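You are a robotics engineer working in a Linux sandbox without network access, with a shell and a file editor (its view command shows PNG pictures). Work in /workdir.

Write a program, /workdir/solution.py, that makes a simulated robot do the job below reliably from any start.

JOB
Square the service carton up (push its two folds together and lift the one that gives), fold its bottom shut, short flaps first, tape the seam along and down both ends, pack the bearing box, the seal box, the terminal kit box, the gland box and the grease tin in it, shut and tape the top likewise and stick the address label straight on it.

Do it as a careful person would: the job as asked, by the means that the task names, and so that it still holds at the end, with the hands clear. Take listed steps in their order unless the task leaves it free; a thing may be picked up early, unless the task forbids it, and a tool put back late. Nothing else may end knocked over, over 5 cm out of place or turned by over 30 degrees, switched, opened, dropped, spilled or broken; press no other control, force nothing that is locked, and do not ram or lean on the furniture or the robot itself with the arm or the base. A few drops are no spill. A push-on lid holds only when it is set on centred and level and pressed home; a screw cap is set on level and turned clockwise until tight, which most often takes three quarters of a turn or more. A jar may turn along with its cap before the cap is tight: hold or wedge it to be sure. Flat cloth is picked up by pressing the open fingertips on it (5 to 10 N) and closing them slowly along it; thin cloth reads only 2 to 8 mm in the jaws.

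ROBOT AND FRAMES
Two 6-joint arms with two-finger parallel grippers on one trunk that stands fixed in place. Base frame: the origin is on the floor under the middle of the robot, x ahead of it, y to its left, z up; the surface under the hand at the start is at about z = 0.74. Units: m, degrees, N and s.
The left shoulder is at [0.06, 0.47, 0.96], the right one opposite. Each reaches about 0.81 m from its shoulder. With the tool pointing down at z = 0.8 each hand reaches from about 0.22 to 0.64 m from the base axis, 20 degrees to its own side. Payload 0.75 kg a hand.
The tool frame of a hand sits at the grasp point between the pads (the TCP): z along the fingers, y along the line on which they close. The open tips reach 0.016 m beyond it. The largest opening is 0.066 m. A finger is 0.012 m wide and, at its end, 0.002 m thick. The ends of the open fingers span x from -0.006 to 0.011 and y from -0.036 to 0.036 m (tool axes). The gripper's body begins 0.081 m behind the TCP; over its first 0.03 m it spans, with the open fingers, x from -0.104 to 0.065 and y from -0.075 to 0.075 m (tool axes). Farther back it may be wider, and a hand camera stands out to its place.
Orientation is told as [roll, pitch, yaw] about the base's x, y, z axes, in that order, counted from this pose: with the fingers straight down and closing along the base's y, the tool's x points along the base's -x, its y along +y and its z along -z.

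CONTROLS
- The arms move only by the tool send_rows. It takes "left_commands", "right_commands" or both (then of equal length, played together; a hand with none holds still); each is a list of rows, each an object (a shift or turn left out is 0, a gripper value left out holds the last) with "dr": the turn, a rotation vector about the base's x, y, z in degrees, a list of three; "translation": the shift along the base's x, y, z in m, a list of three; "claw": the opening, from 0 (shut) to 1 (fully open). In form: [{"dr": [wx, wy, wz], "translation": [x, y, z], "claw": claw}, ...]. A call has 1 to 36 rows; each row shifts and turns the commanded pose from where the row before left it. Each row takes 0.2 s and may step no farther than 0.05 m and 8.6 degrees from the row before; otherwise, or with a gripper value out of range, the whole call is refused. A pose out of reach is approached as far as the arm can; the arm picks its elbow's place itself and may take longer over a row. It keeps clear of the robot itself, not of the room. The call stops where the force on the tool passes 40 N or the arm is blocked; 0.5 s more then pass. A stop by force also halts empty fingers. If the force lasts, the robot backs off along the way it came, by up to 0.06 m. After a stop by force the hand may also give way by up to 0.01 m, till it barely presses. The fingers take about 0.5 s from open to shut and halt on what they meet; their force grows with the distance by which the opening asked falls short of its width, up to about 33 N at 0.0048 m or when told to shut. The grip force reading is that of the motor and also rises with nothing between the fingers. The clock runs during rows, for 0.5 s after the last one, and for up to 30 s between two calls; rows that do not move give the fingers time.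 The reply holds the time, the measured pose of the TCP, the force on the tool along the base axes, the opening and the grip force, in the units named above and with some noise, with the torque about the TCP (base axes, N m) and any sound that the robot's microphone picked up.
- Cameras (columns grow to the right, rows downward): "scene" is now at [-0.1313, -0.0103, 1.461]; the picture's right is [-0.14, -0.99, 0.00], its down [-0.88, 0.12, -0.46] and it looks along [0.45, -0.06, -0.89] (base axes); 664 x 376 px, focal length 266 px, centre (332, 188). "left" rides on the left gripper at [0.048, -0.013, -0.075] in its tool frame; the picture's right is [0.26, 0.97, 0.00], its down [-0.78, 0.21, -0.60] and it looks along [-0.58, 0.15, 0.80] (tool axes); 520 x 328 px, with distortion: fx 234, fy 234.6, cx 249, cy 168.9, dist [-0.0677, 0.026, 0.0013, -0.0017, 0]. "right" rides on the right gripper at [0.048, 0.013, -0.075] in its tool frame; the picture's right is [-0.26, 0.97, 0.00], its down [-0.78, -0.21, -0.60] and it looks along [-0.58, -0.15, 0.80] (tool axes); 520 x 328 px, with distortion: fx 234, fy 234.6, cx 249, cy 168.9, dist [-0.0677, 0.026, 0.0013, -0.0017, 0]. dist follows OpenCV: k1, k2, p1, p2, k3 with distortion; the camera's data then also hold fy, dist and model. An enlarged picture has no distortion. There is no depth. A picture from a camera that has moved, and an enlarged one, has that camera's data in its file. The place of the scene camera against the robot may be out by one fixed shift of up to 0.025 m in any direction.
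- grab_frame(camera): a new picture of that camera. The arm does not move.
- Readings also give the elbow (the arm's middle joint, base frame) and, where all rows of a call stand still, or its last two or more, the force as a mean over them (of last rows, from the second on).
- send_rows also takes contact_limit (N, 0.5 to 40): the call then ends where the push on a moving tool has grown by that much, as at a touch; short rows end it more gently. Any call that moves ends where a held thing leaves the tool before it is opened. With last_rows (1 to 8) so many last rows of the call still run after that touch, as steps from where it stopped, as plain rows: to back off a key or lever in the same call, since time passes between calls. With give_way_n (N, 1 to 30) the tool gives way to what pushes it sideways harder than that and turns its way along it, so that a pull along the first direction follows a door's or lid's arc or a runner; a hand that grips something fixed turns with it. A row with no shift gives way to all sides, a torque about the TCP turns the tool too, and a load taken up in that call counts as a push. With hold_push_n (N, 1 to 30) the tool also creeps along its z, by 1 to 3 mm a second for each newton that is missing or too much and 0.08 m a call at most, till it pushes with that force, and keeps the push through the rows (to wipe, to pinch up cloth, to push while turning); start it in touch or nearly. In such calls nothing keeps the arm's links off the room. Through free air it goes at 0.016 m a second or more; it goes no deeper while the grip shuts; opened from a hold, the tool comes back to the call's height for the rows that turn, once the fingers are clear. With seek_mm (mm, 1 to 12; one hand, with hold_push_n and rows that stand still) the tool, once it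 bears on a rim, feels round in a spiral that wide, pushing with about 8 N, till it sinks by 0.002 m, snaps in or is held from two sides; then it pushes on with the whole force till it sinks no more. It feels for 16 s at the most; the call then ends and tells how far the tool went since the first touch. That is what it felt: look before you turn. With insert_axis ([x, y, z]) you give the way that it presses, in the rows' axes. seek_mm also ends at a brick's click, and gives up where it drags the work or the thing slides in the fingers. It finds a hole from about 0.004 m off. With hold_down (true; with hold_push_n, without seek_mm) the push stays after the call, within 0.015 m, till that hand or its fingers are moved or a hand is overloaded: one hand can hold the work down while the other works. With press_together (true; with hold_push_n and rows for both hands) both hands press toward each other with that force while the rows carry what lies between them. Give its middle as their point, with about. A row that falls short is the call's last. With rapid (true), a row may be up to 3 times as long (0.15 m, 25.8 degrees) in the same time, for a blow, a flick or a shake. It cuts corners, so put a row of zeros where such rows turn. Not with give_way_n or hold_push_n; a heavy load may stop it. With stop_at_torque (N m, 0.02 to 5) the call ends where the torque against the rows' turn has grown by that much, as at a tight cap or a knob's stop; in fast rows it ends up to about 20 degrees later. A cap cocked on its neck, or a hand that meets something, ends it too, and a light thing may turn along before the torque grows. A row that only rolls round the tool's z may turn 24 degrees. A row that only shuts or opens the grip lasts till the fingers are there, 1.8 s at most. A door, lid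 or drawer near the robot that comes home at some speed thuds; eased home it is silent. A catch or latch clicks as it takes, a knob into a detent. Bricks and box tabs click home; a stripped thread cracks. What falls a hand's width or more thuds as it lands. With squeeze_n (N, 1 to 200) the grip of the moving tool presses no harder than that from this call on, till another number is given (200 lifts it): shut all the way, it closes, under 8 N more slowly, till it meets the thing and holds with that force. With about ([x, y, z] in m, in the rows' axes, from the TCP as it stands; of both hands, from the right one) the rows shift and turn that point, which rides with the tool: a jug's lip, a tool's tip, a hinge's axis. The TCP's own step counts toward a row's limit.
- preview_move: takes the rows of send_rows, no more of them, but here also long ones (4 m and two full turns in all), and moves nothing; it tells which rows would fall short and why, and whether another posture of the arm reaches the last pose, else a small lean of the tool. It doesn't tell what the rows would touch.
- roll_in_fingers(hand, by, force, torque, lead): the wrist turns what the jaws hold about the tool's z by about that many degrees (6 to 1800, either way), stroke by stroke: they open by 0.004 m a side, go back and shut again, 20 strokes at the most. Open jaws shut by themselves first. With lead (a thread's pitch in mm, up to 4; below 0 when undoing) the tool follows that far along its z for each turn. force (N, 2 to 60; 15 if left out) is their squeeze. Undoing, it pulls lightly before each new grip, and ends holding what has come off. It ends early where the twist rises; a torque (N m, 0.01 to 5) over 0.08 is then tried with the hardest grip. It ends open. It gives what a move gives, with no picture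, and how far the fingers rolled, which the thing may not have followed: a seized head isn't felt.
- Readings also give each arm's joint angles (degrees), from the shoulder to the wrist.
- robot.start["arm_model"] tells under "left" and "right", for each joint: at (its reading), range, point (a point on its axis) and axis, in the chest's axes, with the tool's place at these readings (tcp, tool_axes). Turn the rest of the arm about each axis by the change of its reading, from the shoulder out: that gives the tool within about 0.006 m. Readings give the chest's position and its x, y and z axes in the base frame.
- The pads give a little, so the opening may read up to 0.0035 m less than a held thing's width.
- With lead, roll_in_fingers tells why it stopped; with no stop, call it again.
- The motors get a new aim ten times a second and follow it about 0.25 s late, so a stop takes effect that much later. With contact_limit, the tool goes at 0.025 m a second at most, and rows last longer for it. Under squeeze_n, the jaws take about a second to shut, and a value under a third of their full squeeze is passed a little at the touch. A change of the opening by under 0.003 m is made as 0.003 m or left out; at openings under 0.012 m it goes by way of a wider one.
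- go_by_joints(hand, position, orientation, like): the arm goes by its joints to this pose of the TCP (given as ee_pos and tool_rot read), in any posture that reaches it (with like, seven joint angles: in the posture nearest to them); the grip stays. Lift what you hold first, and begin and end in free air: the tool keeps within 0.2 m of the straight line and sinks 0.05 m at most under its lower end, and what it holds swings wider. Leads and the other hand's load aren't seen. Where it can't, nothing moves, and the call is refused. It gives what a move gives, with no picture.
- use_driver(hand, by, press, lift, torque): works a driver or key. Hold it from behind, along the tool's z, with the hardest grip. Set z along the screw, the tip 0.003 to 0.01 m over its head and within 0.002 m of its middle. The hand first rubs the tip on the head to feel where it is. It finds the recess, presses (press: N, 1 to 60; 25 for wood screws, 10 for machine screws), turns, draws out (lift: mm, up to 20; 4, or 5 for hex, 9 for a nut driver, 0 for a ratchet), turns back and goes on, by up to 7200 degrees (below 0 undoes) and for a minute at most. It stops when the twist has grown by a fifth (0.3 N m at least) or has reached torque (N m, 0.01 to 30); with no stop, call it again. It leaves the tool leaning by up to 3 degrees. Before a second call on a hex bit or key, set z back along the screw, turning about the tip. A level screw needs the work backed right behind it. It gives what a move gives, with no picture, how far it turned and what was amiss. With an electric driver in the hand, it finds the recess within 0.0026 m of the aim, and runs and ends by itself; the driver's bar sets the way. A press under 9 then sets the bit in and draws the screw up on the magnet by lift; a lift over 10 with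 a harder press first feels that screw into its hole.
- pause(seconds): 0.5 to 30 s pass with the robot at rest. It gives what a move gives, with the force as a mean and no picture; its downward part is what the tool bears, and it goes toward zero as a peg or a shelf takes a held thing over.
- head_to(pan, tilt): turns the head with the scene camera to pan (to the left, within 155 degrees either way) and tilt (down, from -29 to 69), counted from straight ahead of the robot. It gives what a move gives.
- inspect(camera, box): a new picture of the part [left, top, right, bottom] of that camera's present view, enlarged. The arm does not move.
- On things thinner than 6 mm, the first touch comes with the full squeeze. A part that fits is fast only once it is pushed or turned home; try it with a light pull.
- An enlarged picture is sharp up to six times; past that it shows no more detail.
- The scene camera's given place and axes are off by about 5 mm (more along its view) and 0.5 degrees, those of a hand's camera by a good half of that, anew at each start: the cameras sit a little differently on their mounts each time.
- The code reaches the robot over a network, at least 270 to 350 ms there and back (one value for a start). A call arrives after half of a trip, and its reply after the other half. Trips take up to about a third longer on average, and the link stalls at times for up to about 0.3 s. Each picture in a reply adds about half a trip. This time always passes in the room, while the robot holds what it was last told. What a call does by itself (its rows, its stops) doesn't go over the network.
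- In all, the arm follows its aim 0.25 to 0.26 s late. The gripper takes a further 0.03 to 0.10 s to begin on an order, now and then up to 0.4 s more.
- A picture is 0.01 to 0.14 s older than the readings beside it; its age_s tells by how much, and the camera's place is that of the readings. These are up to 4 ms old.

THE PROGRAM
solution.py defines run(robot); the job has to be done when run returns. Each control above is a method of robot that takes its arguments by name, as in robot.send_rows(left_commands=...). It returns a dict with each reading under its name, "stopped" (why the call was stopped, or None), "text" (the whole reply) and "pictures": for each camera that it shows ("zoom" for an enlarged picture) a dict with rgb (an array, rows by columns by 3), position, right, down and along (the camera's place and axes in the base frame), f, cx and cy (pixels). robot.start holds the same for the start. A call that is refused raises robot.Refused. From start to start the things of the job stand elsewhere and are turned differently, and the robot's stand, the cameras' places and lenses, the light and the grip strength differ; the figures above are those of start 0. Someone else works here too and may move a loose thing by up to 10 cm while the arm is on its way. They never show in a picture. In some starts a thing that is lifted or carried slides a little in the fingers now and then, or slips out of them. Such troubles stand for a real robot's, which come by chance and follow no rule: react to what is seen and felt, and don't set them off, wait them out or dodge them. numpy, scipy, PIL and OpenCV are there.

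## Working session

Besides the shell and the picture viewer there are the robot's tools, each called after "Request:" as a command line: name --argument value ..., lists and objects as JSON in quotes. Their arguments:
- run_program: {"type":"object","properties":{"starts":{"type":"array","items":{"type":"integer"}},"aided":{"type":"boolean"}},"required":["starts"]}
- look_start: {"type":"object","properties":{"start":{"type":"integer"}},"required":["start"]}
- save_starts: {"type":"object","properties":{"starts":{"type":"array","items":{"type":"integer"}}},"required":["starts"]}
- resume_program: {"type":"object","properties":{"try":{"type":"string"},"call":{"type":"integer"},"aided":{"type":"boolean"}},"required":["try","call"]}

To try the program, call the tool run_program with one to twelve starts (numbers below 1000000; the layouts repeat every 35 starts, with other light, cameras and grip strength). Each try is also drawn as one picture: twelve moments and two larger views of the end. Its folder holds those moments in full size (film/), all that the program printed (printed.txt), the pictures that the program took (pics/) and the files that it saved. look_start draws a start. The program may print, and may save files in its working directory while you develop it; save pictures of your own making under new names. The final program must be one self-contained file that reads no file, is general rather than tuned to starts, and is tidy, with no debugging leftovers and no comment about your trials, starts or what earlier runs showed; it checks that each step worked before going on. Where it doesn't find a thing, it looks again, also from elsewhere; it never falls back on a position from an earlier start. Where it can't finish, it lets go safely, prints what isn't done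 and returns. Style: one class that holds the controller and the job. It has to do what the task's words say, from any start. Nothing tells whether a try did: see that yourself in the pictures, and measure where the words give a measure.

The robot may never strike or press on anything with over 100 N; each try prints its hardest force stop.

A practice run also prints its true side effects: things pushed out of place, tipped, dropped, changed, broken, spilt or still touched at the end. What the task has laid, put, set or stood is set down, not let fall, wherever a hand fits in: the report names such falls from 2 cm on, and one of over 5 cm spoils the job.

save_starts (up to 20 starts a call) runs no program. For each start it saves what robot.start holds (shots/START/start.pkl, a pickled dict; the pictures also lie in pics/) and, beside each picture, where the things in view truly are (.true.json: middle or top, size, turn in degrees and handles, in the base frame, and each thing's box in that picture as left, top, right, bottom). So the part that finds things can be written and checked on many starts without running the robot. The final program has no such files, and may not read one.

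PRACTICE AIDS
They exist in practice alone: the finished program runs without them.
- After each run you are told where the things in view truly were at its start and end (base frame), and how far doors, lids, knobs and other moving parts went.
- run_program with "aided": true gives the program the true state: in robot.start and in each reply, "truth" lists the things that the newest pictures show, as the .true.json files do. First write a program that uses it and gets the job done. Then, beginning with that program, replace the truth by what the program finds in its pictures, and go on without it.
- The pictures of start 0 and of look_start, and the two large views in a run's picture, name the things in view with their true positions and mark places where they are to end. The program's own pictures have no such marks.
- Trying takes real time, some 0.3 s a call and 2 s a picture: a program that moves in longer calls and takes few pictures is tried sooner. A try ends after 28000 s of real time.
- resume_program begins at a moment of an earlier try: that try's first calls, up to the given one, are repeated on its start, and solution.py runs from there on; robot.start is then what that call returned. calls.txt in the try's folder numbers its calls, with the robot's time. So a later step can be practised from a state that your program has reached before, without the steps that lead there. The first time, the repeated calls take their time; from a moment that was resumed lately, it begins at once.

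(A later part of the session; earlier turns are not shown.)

```bash
cd /workdir && cat src/00_head.py
```

```text
"""Erects, packs, tapes and labels the service carton.

Lengths are in metres, angles in degrees. A pose is (position, rotation matrix) in the base frame; a waypoint
adds the wrench that the hand is to exert there. A place is (x, y, yaw) on the bench. A shape is a list of convex
parts, each given by its corners. The carton's axes are u (along the seam), w (across it) and up.
"""
import re
from collections import namedtuple
from contextlib import suppress
from itertools import product

import cv2
import numpy as np
from scipy.ndimage import gaussian_filter1d
from scipy.optimize import minimize
from scipy.spatial.transform import Rotation


def vec(*values):
    return np.array(values[0] if len(values) == 1 else values, float)


X, Y, Z = np.eye(3)
ZERO = np.zeros(3)
DOWN = np.diag([-1., 1., -1.])
LEFT, RIGHT = HANDS = ('left', 'right')
SIDE = {LEFT: 1, RIGHT: -1}
BENCH = 0.74

JOINT_LOW = vec(-175, -104, 2, -175, -105, -175)
JOINT_HIGH = vec(175, 70, 178, 175, 126, 175)
STIFFNESS = vec(78, 180, 180, 50, 50, 10)           # N m per radian
UPPER_ARM, FOREARM, HAND_LENGTH = vec(.06, 0, .3), .3, .1998
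EASY_REACH = .565                                   # farther from the shoulder the force reading is unusable
OPENING = .066
TIP = vec(0, 0, .016)
HULL = vec([(x, y * s, z) for s in (-1, 1) for x, y, z in (
    (0, .036, .016), (.022, .075, -.072), (-.022, .075, -.072), (.022, .075, -.1), (-.022, .075, -.1),
    (.065, .027, -.065), (.065, .027, -.092), (-.115, .022, -.1), (-.115, .022, -.145),
    (.04, .04, -.22), (-.04, .04, -.22))])
CAMERA_EYE = {hand: vec(.048, -.013 * SIDE[hand], -.075) for hand in HANDS}

# How far things may be from where they read. An arm's rows: six joints, its camera's shift and turn, its foot's.
ARM_DOUBT = vec([1, .6, .6], [3, 3, 3], [.003] * 3, [.35] * 3, [.004] * 3, [.4, .4, .01])
SCENE_DOUBT = vec([.015] * 3, [.6] * 3)

HALF_CARTON = vec(.122, .087, 0)                    # to the middle of the walls
ON_ITS_SIDE, ON_ITS_END = vec(.124, .137, .089), vec(.089, .095, .124)      # half sizes, flaps toward the robot
FLAP, FLOOR = .086, .008
AJAR = -43                                          # where the front top flap rests while the carton is packed
RIM_ON_FLAPS, RIM_ON_BOTTOM = .187, .104            # height of the long flaps' creases
SITE = vec(.35, -.04, -28)                          # where both hands reach the carton best
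SWEEP = .17                                         # the room that it needs there to be turned
PUSHING_PAD = vec(0, -.02, .016)                    # on the right hand, as it squares the carton up

WARM = vec(1, 0, -1)


def unit(v):
    return v / np.linalg.norm(v, axis=-1, keepdims=True)


def cos_sin(angle):
    return np.cos(np.radians(angle)), np.sin(np.radians(angle))


def bearing(v):
    return np.degrees(np.arctan2(v[1], v[0]))


def wrap(angle, period=360):
    return (angle + period / 2) % period - period / 2


def spin(rotation_vector):
    return cv2.Rodrigues(np.radians(rotation_vector))[0]


def rotvec(matrix):
    return Rotation.from_matrix(matrix).as_rotvec(degrees=True)


def rz(angle):
    return spin(Z * angle)


def aim(heading, lean=0., roll=0.):
    """Fingers leaning from straight down toward a heading, then rolled about themselves."""
    return rz(heading) @ spin(-Y * lean) @ DOWN @ rz(roll)


def at(point, rotation, force=ZERO, offset=TIP):
    """The waypoint that has the tool's point `offset` at `point`, pushing there with `force`."""
    arm = rotation @ offset
    return point - arm, rotation, np.r_[force, np.cross(arm, force)]


def shifted(pose, by=ZERO, force=ZERO):
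    return at(pose[0] + by, pose[1], force, ZERO)


def facing(hand, eye, target, roll=0.):
    """The waypoint that has the hand's camera at `eye` and shows the target clear of the fingers."""
    sight = unit(target - eye)
    rotation = aim(bearing(sight), np.degrees(np.arccos(-sight[2])), roll) @ spin(vec(6 * SIDE[hand], 23, 0))
    return at(eye, rotation, offset=CAMERA_EYE[hand])


def blend(a, b, share):
    return (a[0] + (b[0] - a[0]) * share, spin(rotvec(b[1] @ a[1].T) * share) @ a[1],
            *(x + (y - x) * share for x, y in zip(a[2:], b[2:])))


def steps_between(a, b, shift, turn):
    return int(np.ceil(max(np.linalg.norm(b[0] - a[0]) / shift, np.linalg.norm(rotvec(b[1] @ a[1].T)) / turn) - 1e-6))


def lowest(pose):
    return pose[0][2] + (HULL @ pose[1][2]).min()


def hand_points(opening):
    """Points all over a hand, in its tool's axes."""
    fingers = [(x * min(.006 + .32 * back, .028), side * min(opening / 2 + y, .075), .016 - back)
               for back in np.arange(0, .088, .011) for y in (0, .002 + .45 * back) for x in (-1, 1) for side in (-1, 1)]
    return np.r_[fingers, block((-.022, .022), np.linspace(-.075, .075, 7), (-.072, -.1)),
                 block([.065], (-.027, 0, .027), (-.065, -.092)), block((-.06, -.09, -.115), (-.022, .022), (-.1, -.145)),
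                 block((-.04, 0, .04), (-.04, 0, .04), np.arange(-.11, -.3, -.03))]


def swept(poses, opening):
    points = hand_points(opening)
    return np.concatenate([pose[0] + points @ pose[1].T for pose in poses])


def clearance(points, obstacles):
    """The least distance from these points to any of the obstacles: blocks, each as (place, size[, corner radius])."""
    def distance(place, size, rounding=0.):
        local = (points - spot(place)) @ rz(place[2])
        beyond = np.abs(local[:, :2]) - size[:2] / 2 + rounding
        aside = np.linalg.norm(np.maximum(beyond, 0), axis=1) + np.minimum(beyond.max(1), 0) - rounding
        return np.maximum(aside, local[:, 2] - size[2]).min()

    return min(distance(*obstacle) for obstacle in obstacles)


def moved(place, x=0., y=0.):
    return place + rz(place[2]) @ vec(x, y, 0)


def shoulder(hand):
    return vec(.06, .47 * SIDE[hand], .96)


def stretch(hand, pose):
    """The wrist's distance from the shoulder."""
    return np.linalg.norm(pose[0] - pose[1][:, 2] * HAND_LENGTH - shoulder(hand))


def forward(hand, joints):
    """The tool's pose, and each joint's axis and pivot."""
    twist = -SIDE[hand] * Z
    point, rotation, hinges = shoulder(hand), np.eye(3), []
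    for angle, axis, link in zip(joints, (twist, Y, Y, twist, Y, twist),
                                 (ZERO, UPPER_ARM, Z * FOREARM, ZERO, ZERO, Z * HAND_LENGTH)):
        hinges.append((rotation @ axis, point))
        rotation = rotation @ spin(axis * angle)
        point = point + rotation @ link
    return point, rotation, hinges


def jacobian(hand, joints):
    point, _, hinges = forward(hand, joints)
    axes, pivots = map(np.array, zip(*hinges))
    return np.c_[np.cross(axes, point - pivots), axes].T


def inverse(hand, pose, wrist_bend=1):
    """Joint angles with the elbow up and the wrist bent forward (1) or back (-1); NaN out of reach."""
    wrist = pose[0] - pose[1][:, 2] * HAND_LENGTH - shoulder(hand)
    upper, crank = np.linalg.norm(UPPER_ARM), np.arctan2(UPPER_ARM[0], UPPER_ARM[2])
    cosine = (wrist @ wrist - upper ** 2 - FOREARM ** 2) / (2 * upper * FOREARM)
    if abs(cosine) > 1:
        return np.full(6, np.nan)
    bend = np.arccos(cosine)
    lift = np.degrees(np.arctan2(np.hypot(*wrist[:2]), wrist[2]) - crank
                      - np.arctan2(FOREARM * np.sin(bend), upper + FOREARM * cosine))
    waist, elbow = bearing(wrist), np.degrees(bend + crank)
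    rest = (rz(waist) @ spin(Y * (lift + elbow))).T @ pose[1]
    sign = -SIDE[hand]
    return vec(sign * waist, lift, elbow, sign * bearing(rest[:, 2] * wrist_bend),
               wrist_bend * np.degrees(np.arccos(np.clip(rest[2, 2], -1, 1))), sign * bearing(rest[2, :2] * (-1, 1) * wrist_bend))


def block(xs, ys, zs):
    return vec(list(product(xs, ys, zs)))


def drum(x, y, radius, zs):
    return vec([(x + radius * c, y + radius * s, z) for c, s in zip(*cos_sin(np.arange(0, 360, 15))) for z in zs])


FOOTPRINT = block(np.linspace(-.124, .124, 9), np.linspace(-.089, .089, 7), [0])


def spot(place, height=0.):
    return vec(place[0], place[1], BENCH + height)


def placed(shape, place):
    rotation = rz(place[2])
    return [spot(place) + part @ rotation.T for part in shape]


def flat_carton():
    """The upper faces of the folded carton, about the middle of the wall that it lies on."""
    left = [block((-.1178, .046), (-.1356, .1356), [0]), block((-.1215, .05), (-.05, .05), [0])]
    right = [block((.054, .2878), (-.137, .137), [.0117]), block((.05, .2915), (-.052, .052), [.0117])]
    return [part + np.outer(.006 + .019 * part[:, 0], Z) for part in left] + right


def swing(angle):
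    """How far the right fold has moved when the flat carton has opened by this angle."""
    c, s = cos_sin(angle)
    return vec(c - 1, 0, s - .035) * .17


def lying_carton(half, slant=0.):
    part = block((-half[0], half[0]), (-half[1], half[1]), (0, 2 * half[2]))
    return [part + np.outer(part[:, 2] * np.radians(slant), X)]


def standing_carton(rim, flaps):
    """The carton with its upper flaps (at -u, +u, -w, +w) folded in by these angles from upright."""
    shape = [block((-.124, .124), (-.089, .089), (0, rim - .002))]
    for wall, angle in zip((-X, X, -Y, Y), flaps):
        half = np.where(wall, .002, HALF_CARTON - .005)
        flap = block((-half[0], half[0]), (-half[1], half[1]), (0, FLAP))
        shape.append(flap @ spin(np.cross(wall, Z) * angle).T + crease(wall, rim))
    return shape


def crease(wall, rim):
    return wall * HALF_CARTON + Z * (rim - .004 * abs(wall[0]))


def project(view, points):
    local = (points - view['eye']) @ view['axes']
    return view['centre'] + view['focal'] * local[..., :2] / np.maximum(local[..., 2:], .02)


def sample(image, pixels):
    """The image's values at these pixels; NaN outside it."""
    grid = pixels.astype('f4').reshape(len(pixels), -1, 2)
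    values = cv2.remap(image, grid[..., 0], grid[..., 1], cv2.INTER_LINEAR, borderValue=(np.nan,) * 3)
    return values.reshape(pixels.shape[:-1] + image.shape[2:])


def silhouette(pixels, shape, size):
    """The mask of a shape whose corners show at these pixels, and the rim of each part as corner indices."""
    mask, rims, first = np.zeros(size, 'f4'), [], 0
    for part in shape:
        rims.append(first + cv2.convexHull(pixels[first:first + len(part)].astype('f4'), returnPoints=False)[:, 0])
        cv2.fillConvexPoly(mask, (pixels[rims[-1]] * 16).round().astype('i4'), 1, shift=4)
        first += len(part)
    return mask, rims


def edge_marks(view, shape, tint, reach):
    """Looks across the shape's outline, `reach` pixels to each side, for where the tint ends.

    Gives each outline point as weights of the corners, its outward normal and the edge found (NaN for none).
    """
    corners = np.concatenate(shape)
    pixels, each = project(view, corners), np.eye(len(corners))
    mask, rims = silhouette(pixels, shape, view['rgb'].shape[:2])
    weights, tangents = [], []
    for a, b in ((a, b) for rim in rims for a, b in zip(rim, np.roll(rim, -1))):
        count = min(int(np.linalg.norm(pixels[b] - pixels[a]) / 8 + .5), 40)
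        weights += [each[a] + (each[b] - each[a]) * (i + .5) / count for i in range(count)]
        tangents += [pixels[b] - pixels[a]] * count
    weights, tangents = vec(weights), unit(vec(tangents))
    points, normals = project(view, weights @ corners), tangents[:, ::-1] * (1, -1)
    outer = sample(mask, points[:, None] + normals[:, None] * vec(2.5, 5, 8)[:, None]).max(1) < .5
    weights, tangents, points, normals = (x[outer] for x in (weights, tangents, points, normals))
    if not outer.any():
        return weights, normals, points
    offsets = np.arange(-reach - 4, reach + 4.01, .5)
    colours = sample(view['rgb'], points[:, None, None] + offsets[:, None, None] * normals[:, None, None]
                     + np.arange(-2, 3)[:, None] * tangents[:, None, None]).mean(2)
    fall = np.nan_to_num(-2 * gaussian_filter1d(colours @ tint, 2, axis=1, order=1))
    light = colours.max(2)
    fall[~(np.roll(light, -7, 1) > .35 * np.roll(light, 7, 1)) & (tint.sum() == 0)] = 0     # hidden by an arm
    fall[:, :8] = fall[:, -8:] = 0
    best = np.clip(fall.argmax(1), 1, len(offsets) - 2)
    before, peak, after = (fall[np.arange(len(best)), best + i] for i in (-1, 0, 1))
    found = offsets[best] + .25 * (before - after) / np.minimum(before - 2 * peak + after, -1e-6)
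    found[(peak < 4) | (before <= 0) | (after <= 0)] = np.nan
    return weights, normals, points + found[:, None] * normals


def confirmed(view, shape, tint):
    """The share of the shape's outline that lies on an edge of the picture."""
    weights, _, edges = edge_marks(view, shape, tint, 4)
    return np.sum(np.linalg.norm(project(view, weights @ np.concatenate(shape)) - edges, axis=1) < 1.5) / max(len(edges), 1)


def fit_outline(model, guess, doubt, tint, reach):
    """Tunes the values of `model` (values -> shape, views) until the shape's outline lies on the pictures' edges."""
    def misses(change):
        shape, views = model(guess + change * doubt)
        corners = np.concatenate(shape)
        return np.concatenate([((project(view, weights @ corners) - edges) * normals).sum(1)
                               for view, (weights, normals, edges) in zip(views, marks)])

    change = np.zeros(len(guess))
    for pixels in np.r_[np.geomspace(reach, 4, 5).round(), 4]:
        shape, views = model(guess + change * doubt)
        marks = [edge_marks(view, shape, tint, pixels) for view in views]
        for scale in pixels / vec(3, 5, 7):
            miss = misses(change)
            slopes = np.nan_to_num([misses(change + step) - miss for step in np.eye(len(guess)) * .01]) / .01
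            weighted = slopes * np.nan_to_num(.25 / (scale ** 2 + miss ** 2))
            change -= np.linalg.solve(weighted @ slopes.T + np.eye(len(guess)), weighted @ np.nan_to_num(miss) + change)
    return guess + change * doubt


def tan(colours):
    """How much like card these colours are, from 0 to 1."""
    red, green, blue = np.moveaxis(colours, -1, 0)
    return np.clip((red - blue) / (red + 1e-3) * 8 - .6, 0, 1) * (green > .68 * red) * (blue > .3 * red) * (red > .6)


def hued(hue, spread, saturation):
    def likeness(colours):
        hues, saturations, _ = cv2.split(cv2.cvtColor(colours.astype('f4'), cv2.COLOR_RGB2HSV))
        return (np.abs(wrap(hues - hue)) < spread) * np.clip((saturations - saturation) * 8, 0, 1)
    return likeness


def grey(colours):
    return np.clip(2 - 8 * np.ptp(colours, axis=-1) / (colours.max(-1) + 1e-3), 0, 1)


def print_shades(item, points):
    """The shade that an item's top has at these points of it."""
    shades = np.zeros(points.shape[:-1])
    for half, low, high, shade in item.marks:
        inside = np.minimum(half * item.size[0] - np.abs(points[..., 0]),
                            (high - low) / 2 * item.size[1] - np.abs(points[..., 1] - (high + low) / 2 * item.size[1]))
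        shades += (shade - shades) * np.clip(.5 + inside / .002, 0, 1)
    return shades


def fit_print(view, item, top, doubt):
    """Tunes the values of `top` (values -> pose of the item's top) until its print lies on the picture's.

    Gives the values and the likeness, up to 1.
    """
    points = block(*(np.linspace(-.47, .47, 60) * item.size[axis] for axis in (0, 1)), [0])
    shades, image = print_shades(item, points), cv2.GaussianBlur(view['rgb'] @ item.tint.astype('f4'), (0, 0), 1)

    def cost(change):
        origin, axes = top(change * doubt)
        seen = sample(image, project(view, origin + points @ axes.T))
        shown = ~np.isnan(seen)
        return .003 * change @ change - (np.corrcoef(seen[shown], shades[shown])[0, 1] if shown.mean() > .6 else 0)

    steps = np.eye(len(doubt))
    start = min(np.r_[block(*[np.arange(-3.75, 4, .75)] * 2, [0])[:, :2] @ steps[:2], steps, -steps, steps * 2, steps * -2], key=cost)
    best = minimize(cost, start, method='Nelder-Mead', options=dict(initial_simplex=np.r_[[start], start + steps / 2], xatol=.02))
    return best.x * doubt, -best.fun


# The `marks` on an item's top show in `tint`; each is (half width, from, to, shade), in parts of the top's size.
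# The fingers have to `lean` so much for the hand to fit into the carton with it.
Item = namedtuple('Item', 'name size tint likeness marks lean', defaults=[0])
BOX_PRINT = (.35, .29, .39, .5), (.42, .04, .16, .45), (.3, -.13, -.02, .45), (.36, -.445, -.23, 1), (.27, -.41, -.27, .55)
BEARINGS = Item('bearing box', vec(.052, .052, .034), X, hued(212, 25, .2), BOX_PRINT, 16)
SEALS = Item('seal box', vec(.045, .06, .024), X, hued(140, 35, .2), BOX_PRINT, 21)
TERMINALS = Item('terminal kit box', vec(.05, .078, .036), Y, grey, BOX_PRINT, 21)
GLANDS = Item('gland box', vec(.048, .07, .032), Z, hued(25, 20, .2), BOX_PRINT, 22)
TIN = Item('grease tin', vec(.051, .051, .037), vec(.4, .4, -1), hued(55, 20, .12), [(.33, -.3, .3, 1)], 36)
GOODS = {LEFT: [BEARINGS, SEALS, TERMINALS, GLANDS], RIGHT: [TIN]}
FEEDER = vec(.12, .14, .075)                        # with the label that overhangs it
LABEL = Item('address label', vec(.092, .13, .075), Z, grey,
             ((.413, -.438, .438, 1), (.33, .33, .39, .7), (.3, -.07, .18, .85), (.29, -.32, -.17, .55)))
PINCH, LABEL_W = .045, -.043                        # from the label's middle to the fingertips; from the seam to it

Plan = namedtuple('Plan', 'cost line slide space')

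# Degrees and metres by which a grasp differs from one straight down across an item's middle.
Grasp = namedtuple('Grasp', 'turn lean skew roll slide')

# `outline` is told from the bench by `tint`; `patch` is the part that has the thing's own colour.
Thing = namedtuple('Thing', 'name outline tint patch likeness yaws')

# The tape gun as it lies, about its roller: x from the handle to the roller, y toward the roll.
HANDLE = block((-.294, -.165), (.022, .0425), (.016, .043))
GUN = Thing('tape gun', [drum(-.105, .06, .054, (.005, .054)), HANDLE], WARM,
            [drum(-.105, .06, .037, [.055]), HANDLE], hued(0, 13, .3), range(-60, 61, 4))
GUN_PLAN = np.r_[drum(-.105, .06, .054, [0]), block(np.arange(-.29, .02, .02), (-.005, .045), [0])]
SPARE_ROLL = Thing('spare roll', [drum(0, 0, .054, (0, .048))], WARM, [drum(0, 0, .054, (0, .048))], hued(30, 15, .35), [0])
ROLLER, GUN_HEEL, GUN_CENTRE = vec(0, 0, .029), vec(.008, -.007, 0), vec(-.109, .05, .027)
ROLLER_RADIUS = .012
GUN_GRIP, GUN_HOLD = vec(-.182, .032, .027), spin(-Y * 40) @ aim(180)      # aslant, the pads bear more of its twist


def gun_rotation(yaw, pitch, roll=90):
    return rz(yaw) @ spin(Y * pitch) @ spin(X * roll)


class Trouble(Exception):
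    """A step has not worked."""
```

```bash
cd /workdir && cat src/50_pack.py
```

```text
    # ---- Turning over and packing ----

    def lay_on_end(self):
        """Pinches the carton between one fingertip of each hand, turns it straight and rolls it onto its far end."""
        def pinching(place, height, roll, gap=0., push=13.):
            turn = rz(place[2])
            return [at(spot(place, height) + turn @ Y * SIDE[hand] * (.089 + gap),
                       turn @ spin(Y * roll) @ aim(-90 * SIDE[hand], 52, -90 * SIDE[hand]),
                       turn @ Y * -SIDE[hand] * push * (gap == 0), vec(0, -SIDE[hand] * OPENING / 2, .016)) for hand in HANDS]

        def both(*stages, **options):
            self.move(*map(list, zip(*(pinching(*stage) for stage in stages))), **options)

        def carry(end, first, last):
            start, middle = self.carton, .1235      # standing or lying, the height of its centre of mass
            top = middle + .01 + (last - first) * .0006
            self.travel(*pinching(start, .23, first, .03), claw=1)
            both((start, middle, first, .02), speed=.1)
            self.settle(*HANDS)
            both((start, middle, first, 0, 0), (start, middle, first), rows=4, speed=.04)
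            both((start, top, first), (end, top, first), speed=.06, turning=20)
            self.note('lifted')  #dev
            both(*((end, top, roll) for roll in np.linspace(first, last, 10)), turning=20)
            both((end, middle + .012, last), speed=.06)
            both((end, middle - .003, last), speed=.02)
            self.note('down')  #dev
            both((end, middle, last, 0, 0), (end, middle + .005, last, .02), (end, .23, last * .5, .03), rows=3, speed=.1)
            self.carton = end

        def cost(y):
            poses = [pose for x, roll in zip(xs, (-48, 42)) for pose in pinching(vec(x, y, 0), .12, roll, .02)]
            return self.crowding(swept(poses, OPENING), .015) + abs(y - SITE[1]) / 5

        xs = self.site[0], max(.41, self.edge + .13)
        y = min(np.arange(-.08, .011, .01), key=cost)
        carry(vec(xs[0], y, 0), 0, 0)
        carry(vec(xs[1], y, 0), -48, 42)
        self.carton = self.carton + (-.028, 0, -90)
        self.find_carton(lambda _: lying_carton(ON_ITS_END), [], [])

    def stand_on_bottom(self):
        self.tip_up(ON_ITS_END, vec(max(self.site[0] - .01, self.edge + .09), self.site[1], -90), 68, .025, 30)
        self.carton, self.rim = self.carton * (1, 1, 0), RIM_ON_BOTTOM
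        self.find_standing(0, -10, 8)

    def by_flap(self, hand, angle=0., radius=.059, press=0.):
        """The waypoint from which a hand grips the long top flap on its side."""
        rotation = spin(X * SIDE[hand] * angle) @ aim(0, 20 * (hand == LEFT))
        return shifted(self.on_flap(Y * SIDE[hand], angle, rotation, radius, 0, aside=X * -.02 * SIDE[hand]), force=-Z * press)

    def grip_long_flaps(self, *hands):
        def by_flaps(radius, lift=0.):
            return {hand: shifted(self.by_flap(hand, angles[hand], radius), Z * abs(angles[hand]) * lift) for hand in hands}

        angles = {LEFT: self.flaps[3], RIGHT: self.flaps[2]}
        self.travel(**by_flaps(.12, .001), claw=.6)
        self.move(**by_flaps(.12))
        self.settle(*hands)
        self.move(**by_flaps(.059), speed=.06)
        self.settle(*hands)
        self.grip(0, *hands)
        self.note('gripped', self.opening(LEFT), self.opening(RIGHT))  #dev
        return angles

    def take_long_flaps(self):
        angles = self.grip_long_flaps(*HANDS)
        self.move(*([self.by_flap(hand, angles[hand] * share) for share in (2 / 3, 1 / 3, 0)] for hand in HANDS), turning=20)

    def slide_to(self, place):
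        start = self.carton
        stages = []
        for share in np.linspace(0, 1, 9)[1:]:
            self.carton = start + (place - start) * share
            stages.append([self.by_flap(hand) for hand in HANDS])
        self.move(*map(list, zip(*stages)), speed=.04, turning=15)
        self.note('slid')  #dev

    def bend_front_flap(self, angles, seconds):
        self.move(self.by_flap(LEFT, press=4), [self.by_flap(RIGHT, angle) for angle in angles], turning=20)
        self.call('pause', seconds=seconds)
        self.note('bent')  #dev

    def leave_long_flaps(self, front=0, hands=HANDS):
        angles = {LEFT: 0, RIGHT: front}
        self.move(**{hand: self.by_flap(hand, angles[hand]) for hand in hands}, turning=20)
        self.grip(.6, *hands)
        self.move(**{hand: self.by_flap(hand, angles[hand], .12) for hand in hands}, speed=.1)
        self.shift(**{hand: Z * abs(angles[hand]) * .001 for hand in hands})

    def packing_place(self):
        """Where the left hand reaches all of the carton's floor."""
        return vec(self.site[0], -.01, 25)

    def open_front_flap(self):
        """Slides the carton to where it is packed, and bends the front flap out of the left hand's way.

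        The right hand keeps its hold on that flap, to steady the carton.
        """
        for hand in HANDS:
            self.survey(hand, [])
        outline = block(np.linspace(-.124, .124, 9), np.linspace(-.13, .089, 8), [0])
        place = self.free_places(self.packing_place(), outline, .025, self.obstacles.values(),
                                 self.site[0] + np.arange(0, .03, .01), np.arange(-.06, .07, .01))[0]
        self.log('packing site', place)  #dev
        self.take_long_flaps()
        self.slide_to(place)
        self.bend_front_flap(np.arange(0, -76, -15), 10)
        self.bend_front_flap([AJAR], 1)
        self.leave_long_flaps(hands=[LEFT])
        self.settle(RIGHT)

    def above(self, hand, waypoint, height=.97):
        """Over a waypoint, high enough to clear the carton, and as much nearer to the shoulder as that takes."""
        raised = shifted(waypoint, Z * max(0, height - lowest(waypoint)))
        inward = unit((shoulder(hand) - raised[0]) * (1, 1, 0))
        return next(pose for pose in (shifted(raised, inward * step / 100) for step in range(80)) if stretch(hand, pose) < .55)

    def in_the_way(self, item):
        return [obstacle for name, obstacle in self.obstacles.items() if name != item.name] + [self.bulk()]

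    def grasp_pose(self, item, place, grasp, back=0.):
        heading = rz(place[2] + grasp.turn)
        return at(spot(place, item.size[2] - .016 - abs(grasp.roll) * .0001) + heading @ X * grasp.slide,
                  heading @ rz(grasp.skew) @ spin(X * grasp.roll) @ aim(0, grasp.lean), offset=TIP + Z * back)

    def best_grasp(self, hand, item, place, leans, askew=False):
        """The reachable grasp with most room for the hand, and that room."""
        obstacles, points = self.in_the_way(item), hand_points(item.size[0] + .01)
        turns = range(90, 450, 15 if item is TIN else 90 if item is BEARINGS else 180)
        options = [(-1, -1, None)]
        slants = ((0, 0), (-20, 0), (20, 0), (0, -20), (0, 20)) if askew else [(0, 0)]
        for turn, lean, slant, slide in product(turns, leans, slants, (-.012, 0, .012) if askew else [0]):
            grasp = Grasp(turn, lean, *slant, slide)
            poses = [self.grasp_pose(item, place, grasp, back) for back in (0, .045)]
            way = poses + [self.above(hand, poses[1])]
            if all(self.reachable(hand, pose) for pose in way) and np.ptp([self.joints(hand, pose) for pose in way], 0).max() < 80:
                cloud = np.concatenate([pose[0] + points @ pose[1].T for pose in poses])
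                room = min(clearance(cloud, obstacles), cloud[:, 2].min() - BENCH, .01)
                strain = (abs(grasp.lean - leans[0]) / 2 + abs(grasp.skew) + 2 * abs(grasp.roll) + abs(grasp.slide) * 1000
                          + abs(self.joints(hand, poses[0])[5]) / 30)
                options.append((room - strain / 10000, room, grasp))
        return max(options)[1:]

    def packing_grasp(self, hand, item, place):
        return self.best_grasp(hand, item, place, item.lean + vec(0, -4, 4, 8))

    def hover(self, hand, item, waypoint):
        """Brings a hand to a waypoint over an item and gives the item's place, as seen from there."""
        self.travel(**{hand: self.above(hand, waypoint)}, claw=1)
        self.move(**{hand: waypoint}, rest=3)
        place, match = self.locate_print(self.look(hand), item, self.places[item.name])
        self.log('over', item.name, place, match, self.thing(item.name))  #dev
        if match < .7:
            raise Trouble(f'the {item.name} is not where it was')
        self.working_point[hand] = TIP
        return place

    def pick_up(self, hand, item, grasp):
        place, width = self.hover(hand, item, self.grasp_pose(item, self.places[item.name], grasp, .045)), item.size[0]
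        self.move(**{hand: self.grasp_pose(item, place, grasp, .024)}, speed=.06,
                  claw=1 if grasp.skew or grasp.roll else min(1, (width + .012) / OPENING))
        self.settle(hand)
        for back in (.01, 0):
            self.move(**{hand: self.grasp_pose(item, place, grasp, back)}, speed=.04)
            if self.lag(hand)[2] < -.005:
                raise Trouble(f'the fingers do not get down beside the {item.name}')
        self.settle(hand, rounds=1)
        self.grip(0, hand)
        self.note('gripped', self.opening(hand), at=spot(place), radius=.1)  #dev
        if not -.006 < self.opening(hand) - width < (.009 if grasp.skew or grasp.roll else .004):
            raise Trouble(f'the {item.name} is not in the fingers')
        grasp = grasp._replace(skew=grasp.skew * (self.opening(hand) > width + .003))
        point, rotation = self.grasp_pose(item, place, grasp)[:2]
        self.in_hand = (spot(place, item.size[2]) - point) @ rotation, rotation.T @ rz(place[2])
        self.load[hand] = 1, ZERO
        self.shift(**{hand: Z * .05}, speed=.06)
        self.move(**{hand: self.above(hand, self.goal[hand])})
        return grasp

    def measure_held(self, hand, item):
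        """Sees how the item sits in the fingers."""
        view, (point, rotation), (origin, axes) = self.look(hand), self.pose(hand), self.in_hand

        def held(values):
            return values[:3] + spin(values[3:]) @ origin, spin(values[3:]) @ axes

        values, match = fit_print(view, item, lambda values: (point + rotation @ held(values)[0], rotation @ held(values)[1]),
                                  vec(.004, .002, .003, 4, 6, 3))
        self.log('held', values, match, self.opening(hand), self.thing(item.name))  #dev
        if match > .7:
            self.in_hand = held(values)
        elif self.opening(hand) < item.size[0] - .01:
            raise Trouble(f'the {item.name} has slipped out of the fingers')

    def set_down(self, hand, item, routes, floor=0., slide=0.):
        """Lowers the item from the end of one route after another until it reaches the floor, and lets go of it.

        Before that it may slide it along the carton's seam, which pushes its neighbour up.
        """
        for route in routes:
            self.move(**{hand: route}, speed=.08)
            self.settle(hand)
            self.feel(hand, step=.005, most=.08)
            point, rotation = self.pose(hand)
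            height = (point + rotation @ self.middle_in_hand(item))[2] - item.size[2] / 2 - BENCH
            self.log('rests at', height)  #dev
            if height < floor + .011:
                break
        if slide:
            self.move(**{hand: [shifted(self.goal[hand], rz(self.carton[2]) @ vec(u, 0, .002)) for u in (0, slide)]}, speed=.02)
            self.settle(hand)
            self.feel(hand)
        if self.opening(hand) < item.size[0] - .01:
            raise Trouble(f'the {item.name} has slipped out of the fingers')
        self.load[hand] = 0, ZERO
        self.grip(min(1, (item.size[0] + .01) / OPENING), hand)
        self.note('set', at=self.goal[hand][0], radius=.12)  #dev

    def middle_in_hand(self, item):
        return self.in_hand[0] - self.in_hand[1][:, 2] * item.size[2] / 2

    def drag_out(self, hand, item):
        """Draws an item that cannot be grasped where it lies into the open, under the shut fingertips."""
        def on_top(place, slant, height=0.):
            return at(spot(place, item.size[2] + height), aim(*slant), -Z * 4 * (height == 0))

        def hand_room(places, slant):
            poses = [on_top(place, slant, height) for place in places for height in (0, .05)]
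            return min(clearance(swept(poses, 0), obstacles), .01) - max(self.strain(hand, pose) for pose in poses)

        def merit(end):
            way = np.linspace(start, end, 6)[1:]
            gap = clearance(np.concatenate([placed([base], place)[0] for place in way]), obstacles)
            return (3 * min(gap, hand_room(way, slant), end[0] - self.edge - .05, .005) - np.linalg.norm(end - start) / 50
                    + max(self.best_grasp(hand, item, end, (20, 10, 0, 30))[0], -.02 - stretch(hand, on_top(end, slant)) / 20))

        start, obstacles = self.places[item.name], self.in_the_way(item)
        base = block(*(np.linspace(-.5, .5, 5) * item.size[axis] for axis in (0, 1)), [0])
        slant = max(product(bearing(spot(start) - shoulder(hand)) + vec(0, -20, 20, -45, 45), range(15, 66, 5)),
                    key=lambda slant: hand_room([start], slant))
        way = max((rz(heading) @ X * length for heading, length in product(range(0, 360, 20), (.04, .07, .1, .13, .16))),
                  key=lambda way: merit(start + way))
        self.log('drag out', item.name, start, way, slant, hand_room([start], slant), merit(start + way))  #dev
        if hand_room([start], slant) < -.005:
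            raise Trouble(f'the hand cannot get at the {item.name}')
        start = self.hover(hand, item, on_top(start, slant, .05))
        self.move(**{hand: on_top(start, slant, .012)}, speed=.06, claw=0)
        self.settle(hand)
        self.move(**{hand: on_top(start, slant)}, rows=4)
        self.move(**{hand: on_top(start + way, slant)}, speed=.03)
        self.note('dragged', self.thing(item.name), at=spot(start + way))  #dev
        self.move(**{hand: [lifted := on_top(start + way, slant, .05), self.above(hand, lifted)]}, speed=.08)

    def put_aside(self, hand, item):
        """Moves an item to a place where it is out of the way and easy to take."""
        room, grasp = self.best_grasp(hand, item, self.places[item.name], (20, 10, 0, 30, 40, 50), True)
        if room < -.004:
            return self.drag_out(hand, item)
        reserved = [(self.site, vec(2, 2, 1) * SWEEP, SWEEP)]
        if self.lies_flat():
            reserved.append((moved(self.carton, .085, self.push_line), vec(.52, .02, .1)))
        if hand == RIGHT:
            reserved.append((moved(self.packing_place(), y=-.05), vec(.28, .25, .1)))
        if GUN.name in self.obstacles:
            reserved.append((moved(self.obstacles[GUN.name][0], -.045, -.09), vec(.2, .2, .1)))
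        wanted = vec(.42, .28, 0) if hand == LEFT else vec(self.edge + .07, -.33, 0)
        places = self.free_places(wanted, drum(0, 0, np.hypot(*item.size[:2]) / 2, [0]), .04, self.in_the_way(item) + reserved,
                                  np.arange(self.edge + .055, .53, .02), np.arange(.12, .6, .02) * SIDE[hand])
        for least, place, turn in product((.009, .004), places[:120], (-90, -120, -60, -150)):
            place[2] = bearing(spot(place) - shoulder(hand)) + turn
            room_there, release = self.best_grasp(hand, item, place, [grasp.lean])
            if release and room_there > min(room, .01) - .005 and self.packing_grasp(hand, item, place)[0] > least:
                break
        else:
            raise Trouble(f'there is no place for the {item.name}')
        self.log('aside', item.name, self.places[item.name], place, grasp, release)  #dev
        grasp = self.pick_up(hand, item, grasp)
        rotation = self.grasp_pose(item, place, release._replace(skew=grasp.skew, roll=grasp.roll / 2))[1]
        over = at(spot(place, item.size[2] + .025), rotation, offset=self.in_hand[0])
        self.travel(**{hand: self.above(hand, over)})
        self.set_down(hand, item, [[over]])
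        self.move(**{hand: [shifted(self.goal[hand], Z * .04), self.above(hand, over)]})

    def fetch(self, hand, item):
        """Picks an item up with the fingers leaning as they have to in the carton, after moving it if that takes more room."""
        for attempt in range(7):
            self.survey(hand, [item])
            room, grasp = self.packing_grasp(hand, item, self.places[item.name])
            self.log('room', room, grasp)  #dev
            try:
                if room < .003 * (attempt == 0) or attempt == 3:
                    self.put_aside(hand, item)
                    continue
                self.find_standing(0, (AJAR, 0), 8, [LEFT] if hand == LEFT else HANDS)
                self.pick_up(hand, item, grasp)
                return self.measure_held(hand, item)
            except Trouble as trouble:
                self.log('TROUBLE in fetch', trouble)  #dev
                self.withdraw(hand)
        raise Trouble(f'the {item.name} cannot be picked up')

    def in_carton(self, point, heading, lean, force=ZERO, offset=TIP):
        """A waypoint inside. Toward the far end the hand tilts, to keep clear of the wall."""
        return self.on_carton(point, spin(Y * min(0, .042 - point[0]) * 700) @ aim(heading, lean), force, offset)

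    def pack(self, hand, item, u, w, heading=-90, slide=0.):
        """Puts an item level on the carton's floor, with the fingers set so that the hand fits in, and gives the way out."""
        def over(height, inward=0., more_lean=0., along=-slide):
            return self.in_carton(vec(u + along, w - np.sign(w) * inward, FLOOR + item.size[2] / 2 + height),
                                  heading, level + more_lean, offset=self.middle_in_hand(item))

        level = item.lean
        if hand == LEFT:
            if self.opening(RIGHT) > .02:
                self.find_standing(0, (AJAR, 0), 8)
                self.grip_long_flaps(RIGHT)
            self.move(right=self.goal[RIGHT])
            self.settle(RIGHT)
        self.fetch(hand, item)
        top = self.above(hand, over(.1, .012, 8))
        self.travel(**{hand: top}, rest=3)
        self.measure_held(hand, item)
        level = np.clip(np.degrees(np.arctan2(*-self.in_hand[1][::2, 2])), item.lean - 5, item.lean + 5)
        routes = [[over(.15, .012, 5), over(.1, .012), over(.055, .012), over(.045)]]
        routes += [[over(.045), over(.045, inward, 0, along - slide)] for inward, along in ((.006, 0), (-.005, 0), (0, -.006), (0, .006))]
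        self.set_down(hand, item, routes, FLOOR, slide)
        del self.obstacles[item.name]
        return [over(.045, along=0), over(.1, .012), over(.15, .012, 5), top]

    def check_packed(self, item, u, w):
        """Looks into the carton whether the item lies flat in its place. In there its print tells more than its colour."""
        inside = item._replace(size=item.size + Z * FLOOR, likeness=lambda colours: colours.any(-1))
        self.travel(facing(LEFT, *placed([vec((-.03, .1, .31), (-.01, -.05, 0))], self.carton)[0]), claw=1, rest=3)
        place, match = self.search_print(self.look(LEFT), inside, moved(self.carton, u, w), (.065, .065))
        self.log('packed', item.name, match and (spot(place) - spot(self.carton)) @ rz(self.carton[2]), match and wrap(place[2] - self.carton[2], 90), match, self.thing(item.name))  #dev
        if match < .6:
            raise Trouble(f'the {item.name} does not lie in its place')
        self.packed.append(item.name)

    def pack_bearings(self):
        """They go to the back, to leave room in front, and the hand can only push them there."""
        def tips(w, height, lean):
            return self.in_carton(vec(.049, w, height), -90, lean)

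        self.pack(LEFT, BEARINGS, .049, -.022)
        self.shift(left=Z * .031, speed=.06)
        self.move(tips(-.066, .058, 25), claw=0, speed=.06)
        self.settle(LEFT)
        self.move([tips(-.066, .027, 25), tips(-.03, .027, 16), tips(-.002, .027, 7)], speed=.03)
        self.note('pushed', self.thing(BEARINGS.name), radius=.12)  #dev
        self.move([tips(-.035, .04, 17), tips(-.04, .15, 22), self.above(LEFT, tips(-.04, .15, 28))], speed=.08)
        self.check_packed(BEARINGS, .047, .036)

    def pack_seals(self):
        """They are low enough for the short flap to pass over them, so the back of a finger pushes them to the end."""
        def tips(u, height, push=0.):
            return self.in_carton(vec(u, -.042, height), -90, 20, -X * push)

        way_out = self.pack(LEFT, SEALS, -.028, -.036)
        self.shift(left=Z * .029, speed=.06)
        self.move(tips(.036, .046), claw=1, speed=.06)
        self.settle(LEFT)
        self.move([tips(.036, .02), tips(-.03, .022, 1), tips(-.037, .022, 2)], speed=.03)
        self.note('pushed', self.thing(SEALS.name), radius=.12)  #dev
        self.move([tips(-.02, .04)] + way_out, speed=.08)
        self.check_packed(SEALS, -.093, -.04)

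    def pack_terminals(self):
        self.move(self.pack(LEFT, TERMINALS, -.02, -.036), speed=.08)
        self.check_packed(TERMINALS, -.02, -.036)

    def pack_glands(self):
        self.move(self.pack(LEFT, GLANDS, .046, -.04), speed=.08)
        self.check_packed(GLANDS, .046, -.04)

    def pack_tin(self):
        if self.opening(RIGHT) < .02:
            self.leave_long_flaps(AJAR, [RIGHT])
        self.move(right=self.pack(RIGHT, TIN, -.018, .041, 110, .02), speed=.08)
        self.park(RIGHT)
        self.check_packed(TIN, -.018, .041)
```

```bash
cd /workdir && cat src/20_eyes.py src/90_run.py
```

```text
    # ---- The cameras ----

    def snap(self, camera, box=None):
        """A picture without distortion, with the camera's pose as it reads."""
        reply = self.call('inspect', camera=camera, box=box) if box else self.call('grab_frame', camera=camera)
        picture, = reply['pictures'].values()
        view = dict(camera=camera, rgb=picture['rgb'].astype('f4'), eye=vec(picture['position']),
                    axes=np.c_[picture['right'], picture['down'], picture['along']],
                    focal=vec(picture['f'], picture.get('fy', picture['f'])), centre=vec(picture['cx'], picture['cy']))
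        if picture.get('dist') is not None:
            lens = np.r_[np.c_[np.diag(view['focal']), view['centre']], [Z]]
            maps = cv2.initUndistortRectifyMap(lens, vec(picture['dist']), None, lens, view['rgb'].shape[1::-1], cv2.CV_32F)
            view['rgb'] = sample(view['rgb'], np.dstack(maps))
        if camera in HANDS:
            point, rotation = self.read_pose(camera)
            view.update(joints=inverse(camera, (point, rotation), self.bend[camera]),
                        eye=(view['eye'] - point) @ rotation, axes=rotation.T @ view['axes'])
        return view

    def corrected(self, view):
        camera = view['camera']
        point, rotation = self.true_pose(camera, view['joints']) if camera in HANDS else (ZERO, np.eye(3))
        shift, turn = self.error[camera][2:4] if camera in HANDS else self.error[camera]
        return dict(view, eye=point + rotation @ (view['eye'] + shift), axes=rotation @ spin(turn) @ view['axes'])

    def look(self, camera):
        return self.corrected(self.snap(camera))

    def zoom_box(self, point, radius):
        """The part of the scene camera's view that holds a ball of this radius."""
        view = self.corrected(self.overview)
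        size = vec(view['rgb'].shape[1::-1])
        half = size * np.clip(radius * view['focal'][1] / np.linalg.norm(point - view['eye']) / size[1], 1 / 12, .5)
        middle = np.clip(project(view, point), half, size - half)
        return np.r_[middle - half, middle + half].round().astype(int).tolist()

    def zoom(self, point, radius):
        return self.corrected(self.snap('scene', self.zoom_box(point, radius)))

    def search(self, view, shape, likeness, around, half_size, yaws, cell=.003):
        """The place near `around` at which a shape best covers the pixels of its colour, and how well (up to 1)."""
        height = max(part[:, 2].max() for part in shape)
        xs, ys = (middle + np.arange(-half, half, cell) for middle, half in zip(around, half_size))
        ground = np.dstack([*np.meshgrid(xs, ys, indexing='ij'), np.full((len(xs), len(ys)), BENCH + height)])
        score = np.nan_to_num(likeness(self.balanced(view, sample(view['rgb'], project(view, ground))))).astype('f4')
        half, best = int(max(np.abs(part).max() for part in shape) * 1.3 / cell) + 12, (-1, None)
        for yaw in yaws:
            rays = np.concatenate(placed(shape, (*around[:2], yaw))) - view['eye']
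            hits = view['eye'] + rays * (BENCH + height - view['eye'][2]) / rays[:, 2:]
            inside = silhouette((hits[:, :2] - around[:2])[:, ::-1] / cell + half, shape, (2 * half + 1,) * 2)[0]
            border = cv2.dilate(inside, np.ones((7, 7))) - inside
            match = cv2.filter2D(score, -1, inside / inside.sum() - border / border.sum(), borderType=cv2.BORDER_CONSTANT)
            i, j = np.unravel_index(match.argmax(), match.shape)
            best = max(best, (match[i, j], (xs[i], ys[j], yaw)))
        return vec(best[1]), best[0]

    def balanced(self, view, colours):
        """Colours as multiples of the bench's."""
        seen = sample(view['rgb'], project(view, block(np.arange(.32, .62, .01), np.arange(-.5, .5, .01), [BENCH])))
        seen = seen[seen.max(1) > np.nanmedian(seen.max(1)) / 2]
        tinge = np.ptp(seen, axis=1) / seen.max(1)
        return colours / np.median(seen[tinge <= np.percentile(tinge, 40)], 0)

    def search_print(self, view, item, around, half_size, cell=.002):
        """The place near `around` at which an item's colour and print show best, and how well (up to 1)."""
        xs, ys = (middle + np.arange(-half, half, cell) for middle, half in zip(around, half_size))
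        ground = block(xs, ys, [BENCH + item.size[2]]).reshape(len(xs), len(ys), 3)
        colours = np.nan_to_num(self.balanced(view, sample(view['rgb'], project(view, ground))))
        seen, like = colours @ item.tint, item.likeness(colours).astype(float)
        span = np.arange(-(half := int(np.hypot(*item.size[:2]) / 2 / cell)), half + 1) * cell
        candidates = []
        for yaw in range(0, 360, 6):
            points = block(span, span, [0]).reshape(len(span), -1, 3) @ rz(yaw)
            top = np.all(np.abs(points) < item.size * .47, axis=2)
            top, shades = top / top.sum(), print_shades(item, points)
            own = top * (shades > .5 if item.marks is not BOX_PRINT else shades < .1)
            shades -= (shades * top).sum()
            spread = cv2.filter2D(seen ** 2, -1, top) - cv2.filter2D(seen, -1, top) ** 2 + .002
            match = (cv2.filter2D(seen, -1, shades * top) / np.sqrt(spread * (shades ** 2 * top).sum())
                     * np.minimum(cv2.filter2D(like, -1, own / own.sum()) * 1.4, 1))
            i, j = np.unravel_index(match.argmax(), match.shape)
            candidates.append((match[i, j], xs[i], ys[j], yaw))
        fits = [self.locate_print(view, item, vec(place)) for match, *place in sorted(candidates)[-6:] if match > .5]
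        return max(fits, key=lambda fit: fit[1], default=(None, 0))

    def locate_print(self, view, item, place):
        change, match = fit_print(view, item, lambda values: (spot(place + values, item.size[2]), rz(place[2] + values[2])),
                                  vec(.004, .004, 4))
        return place + change, match

    def locate(self, shape, guess, views, tint=WARM, reach=20, doubt=(.02, .02, 5)):
        place = fit_outline(lambda values: (placed(shape, values), views), vec(guess), vec(doubt), tint, reach)
        return place, max(confirmed(view, placed(shape, place), tint) for view in views)

    def find(self, thing):
        """A thing's place, from the scene camera; None if it is not seen."""
        place, match = self.search(self.look('scene'), thing.patch, thing.likeness, vec(.47, 0), (.33, .7), thing.yaws)
        view = self.zoom(placed([np.concatenate(thing.outline)], place)[0].mean(0), .17)
        place, share = self.locate(thing.outline, place, [view], thing.tint)
        self.drawn(thing.name, [view], placed(thing.outline, place), place, match, share)  #dev
        return place if match > .3 and share > .4 else None

    def side_views(self, hand):
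        """Pictures of a hand's side of the bench: first from the head, then from the hand."""
        self.park(hand)
        yield self.zoom(vec(.46, .3 * SIDE[hand], BENCH), .3)
        for x, y in ((.33, .15), (.58, .12), (.58, .42), (.33, .45)):
            target = vec(x, y * SIDE[hand], BENCH)
            self.travel(**{hand: facing(hand, vec(x / 2 + .14, (y / 2 + .2) * SIDE[hand], 1.1), target)}, rest=3)
            yield self.look(hand)
        self.park(hand)

    def survey(self, hand, wanted):
        """Notes where the things still on a hand's side are, and looks on until the wanted items are among them."""
        items = [item for item in GOODS[hand] + [LABEL] * (hand == LEFT) if item.name not in self.packed]
        around, found = vec(.47, .3 * SIDE[hand], 0), {}
        for count, view in enumerate(self.side_views(hand)):
            for item in items:
                place, match = (None, 0) if item.name in found else self.search_print(view, item, around, (.28, .34))
                if match > .78:
                    found[item.name] = place
                    self.obstacles[item.name] = ((moved(place, y=.015), FEEDER) if item is LABEL else
                                                 (place, item.size, item.size[0] / 2 * (item is TIN)))
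                self.seen(item.name, match, place)  #dev
            if count == 0:
                self.survey_tools(hand, view)
            if all(item.name in found or item.name in self.packed for item in wanted):
                return self.places.update(found)
        raise Trouble(' and '.join(f'the {item.name}' for item in wanted if item.name not in found) + ' cannot be seen')

    def survey_tools(self, hand, view):
        place, match = self.search(view, SPARE_ROLL.patch, SPARE_ROLL.likeness, vec(.47, .57 * SIDE[hand] - .05), (.2, .2), [0])
        if match > .4:
            self.obstacles[f'{hand} {SPARE_ROLL.name}'] = place, vec(.108, .108, .048), .054
        if hand == RIGHT and (place := self.find(GUN)) is not None:
            self.obstacles['roll on the gun'] = moved(place, -.105, .06), vec(.11, .11, .058), .055
            self.obstacles[GUN.name] = moved(place, -.142, .02), vec(.31, .05, .055)

    def crowding(self, points, margin):
        """How far things come within this margin of the points; those that have to stay where they are count more."""
        goods = [item.name for hand in HANDS for item in GOODS[hand]]
        return sum(max(0, margin - clearance(points, [obstacle])) * (2 if name in goods else 6)
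                   for name, obstacle in self.obstacles.items())

    def free_places(self, wanted, outline, margin, obstacles, xs, ys):
        """Places near the wanted one, those first that keep the outline's points this far from the obstacles."""
        def cost(place):
            gap = clearance(placed([outline], place)[0], obstacles)
            return np.linalg.norm(place - wanted) + 2 * max(0, margin - gap) + 20 * max(0, .008 - gap)

        return sorted(block(xs, ys, wanted[2:]), key=cost)

    def reach_over(self, hand, thing, waypoint):
        """Brings a hand to `waypoint(place)` over a thing and gives its place, as seen from there."""
        for _ in range(5):
            place = self.find(thing)
            if place is not None:
                self.travel(**{hand: waypoint(place)}, rest=3)
                view = self.look(hand)
                seen, share = self.locate(thing.outline, place, [view], thing.tint, doubt=(.008, .008, 4))
                self.drawn(thing.name, [view], placed(thing.outline, seen), seen, share)  #dev
                if share > .45:
                    return seen
            self.park(hand)
        raise Trouble(f'the {thing.name} is not found')

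    def calibration_poses(self, hand, target, count=9):
        """Poses that show the target, with the joints set as differently as may be."""
        poses = [facing(hand, vec(x, target[1] + y * SIDE[hand], z), target, roll)
                 for x, y, z, roll in product((.24, .33, .42, .51), (-.1, .02, .14, .26), (1, 1.1, 1.18), range(0, 360, 45))]
        poses = [pose for pose in poses if self.reachable(hand, pose, 14) and lowest(pose) > .92
                 and (pose[0] + HULL @ pose[1].T)[:, 0].max() < .6 and np.linalg.norm(pose[0] - target) > .22]
        joints = vec([self.joints(hand, pose) for pose in poses])
        apart = np.linalg.norm((joints[:, None] - joints) * (2, 2, 2, 1, 1.5, .7), axis=2)
        chosen = [np.argmin(np.abs(joints - self.joints(hand, self.goal[hand])).sum(1))]
        while len(chosen) < count:
            chosen.append(apart[chosen].min(0).argmax())
        for i in range(1, count):
            chosen[i:] = sorted(chosen[i:], key=lambda other: apart[chosen[i - 1], other])
        return [poses[i] for i in chosen]

    def fit_errors(self, place, views):
        """Finds the arms' and cameras' errors from pictures of the flat carton."""
        def model(values):
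            rows = values.reshape(-1, 3)
            self.error = {LEFT: rows[1:7], RIGHT: rows[7:13], 'scene': rows[13:]}
            return placed(flat_carton(), rows[0]), [self.corrected(view) for view in views]

        guess = np.r_[[place], self.error[LEFT], self.error[RIGHT], self.error['scene']].ravel()
        values = fit_outline(model, guess, np.r_[[(.03, .03, 3)], ARM_DOUBT, ARM_DOUBT, SCENE_DOUBT].ravel(), WARM, 45)
        shape, views = model(values)
        return values[:3], [confirmed(view, shape, WARM) for view in views]

    # ---- The job ----

    def withdraw(self, hand):
        """Opens a hand, after putting back the gun if it has it, and brings it up to its lookout."""
        self.trim[hand], self.working_point[hand] = np.zeros(6), ZERO
        if self.load[hand][0] > 3 and self.opening(hand) > .01:
            self.move(right=self.above(hand, self.goal[hand]))
            self.put_gun_back()
        self.load[hand] = 0, ZERO
        self.goal[hand] = shifted(self.pose(hand))
        self.grip(min(1, self.opening(hand) / OPENING + .2), hand)
        with suppress(Trouble):
            self.shift(**{hand: -self.goal[hand][1] @ Z * .03}, speed=.06)
        with suppress(Trouble):
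            self.move(**{hand: self.above(hand, self.goal[hand], max(.97, BENCH + self.bulk()[1][2] + .02))}, speed=.1)
        if self.bend[hand] < 0:
            self.flip_wrist(hand)
        self.park(hand)

    def recover(self):
        for hand in HANDS:
            self.withdraw(hand)
        if self.carton is not None:
            self.find_again()

    def steps(self):
        """What is to be done, and the actions for it, which are begun anew if one of them does not work."""
        taping = self.hold_flaps, self.take_gun, self.tape_seam, self.put_gun_back, self.check_tape
        return [('find the carton', self.calibrate),
                ('square the carton up', self.make_room, self.square_up),
                ('stand it bottom up', self.make_room, self.stand_up),
                ('fold the short bottom flaps', self.fold_short_bottom_flaps),
                ('turn it lengthwise', self.turn_lengthwise),
                ('fold the long bottom flaps', self.fold_long_flaps),
                ('tape the bottom', *taping),
                ('lay the carton on its end', self.lay_on_end),
                ('stand it on its bottom', self.stand_on_bottom),
                ('open it', self.open_front_flap),
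                ('pack the bearing box', self.pack_bearings),
                ('pack the seal box', self.pack_seals),
                ('pack the terminal kit box', self.pack_terminals),
                ('pack the gland box', self.pack_glands),
                ('pack the grease tin', self.pack_tin),
                ('bend the front flap up again', self.close_front_flap),
                ('fold the short top flaps', self.fold_short_top_flaps),
                ('turn the carton back', self.turn_back),
                ('fold the long top flaps', self.fold_long_flaps),
                ('tape the top', *taping),
                ('stick the label on', self.take_label, self.stick_label)]

    def attempt(self, task, *actions):
        """Tells whether the actions have worked. A picture that cannot be fitted at all ends them like any other trouble."""
        try:
            for action in actions:
                action()
        except (Trouble, ValueError, StopIteration, cv2.error) as trouble:
            print(f'Trying to {task}: {trouble}.')
            return False
        return True

    def work(self):
        steps = self.steps()
        for done, (task, *actions) in enumerate(steps):
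            if not (self.attempt(task, *actions) or any(self.attempt(task, self.recover, *actions) for _ in range(3))):
                for hand in HANDS:
                    self.attempt('let go', lambda: self.withdraw(hand))
                print('Not done:', '; '.join(step[0] for step in steps[done:]))
                return
        print('The carton is packed, taped and labelled.')
```

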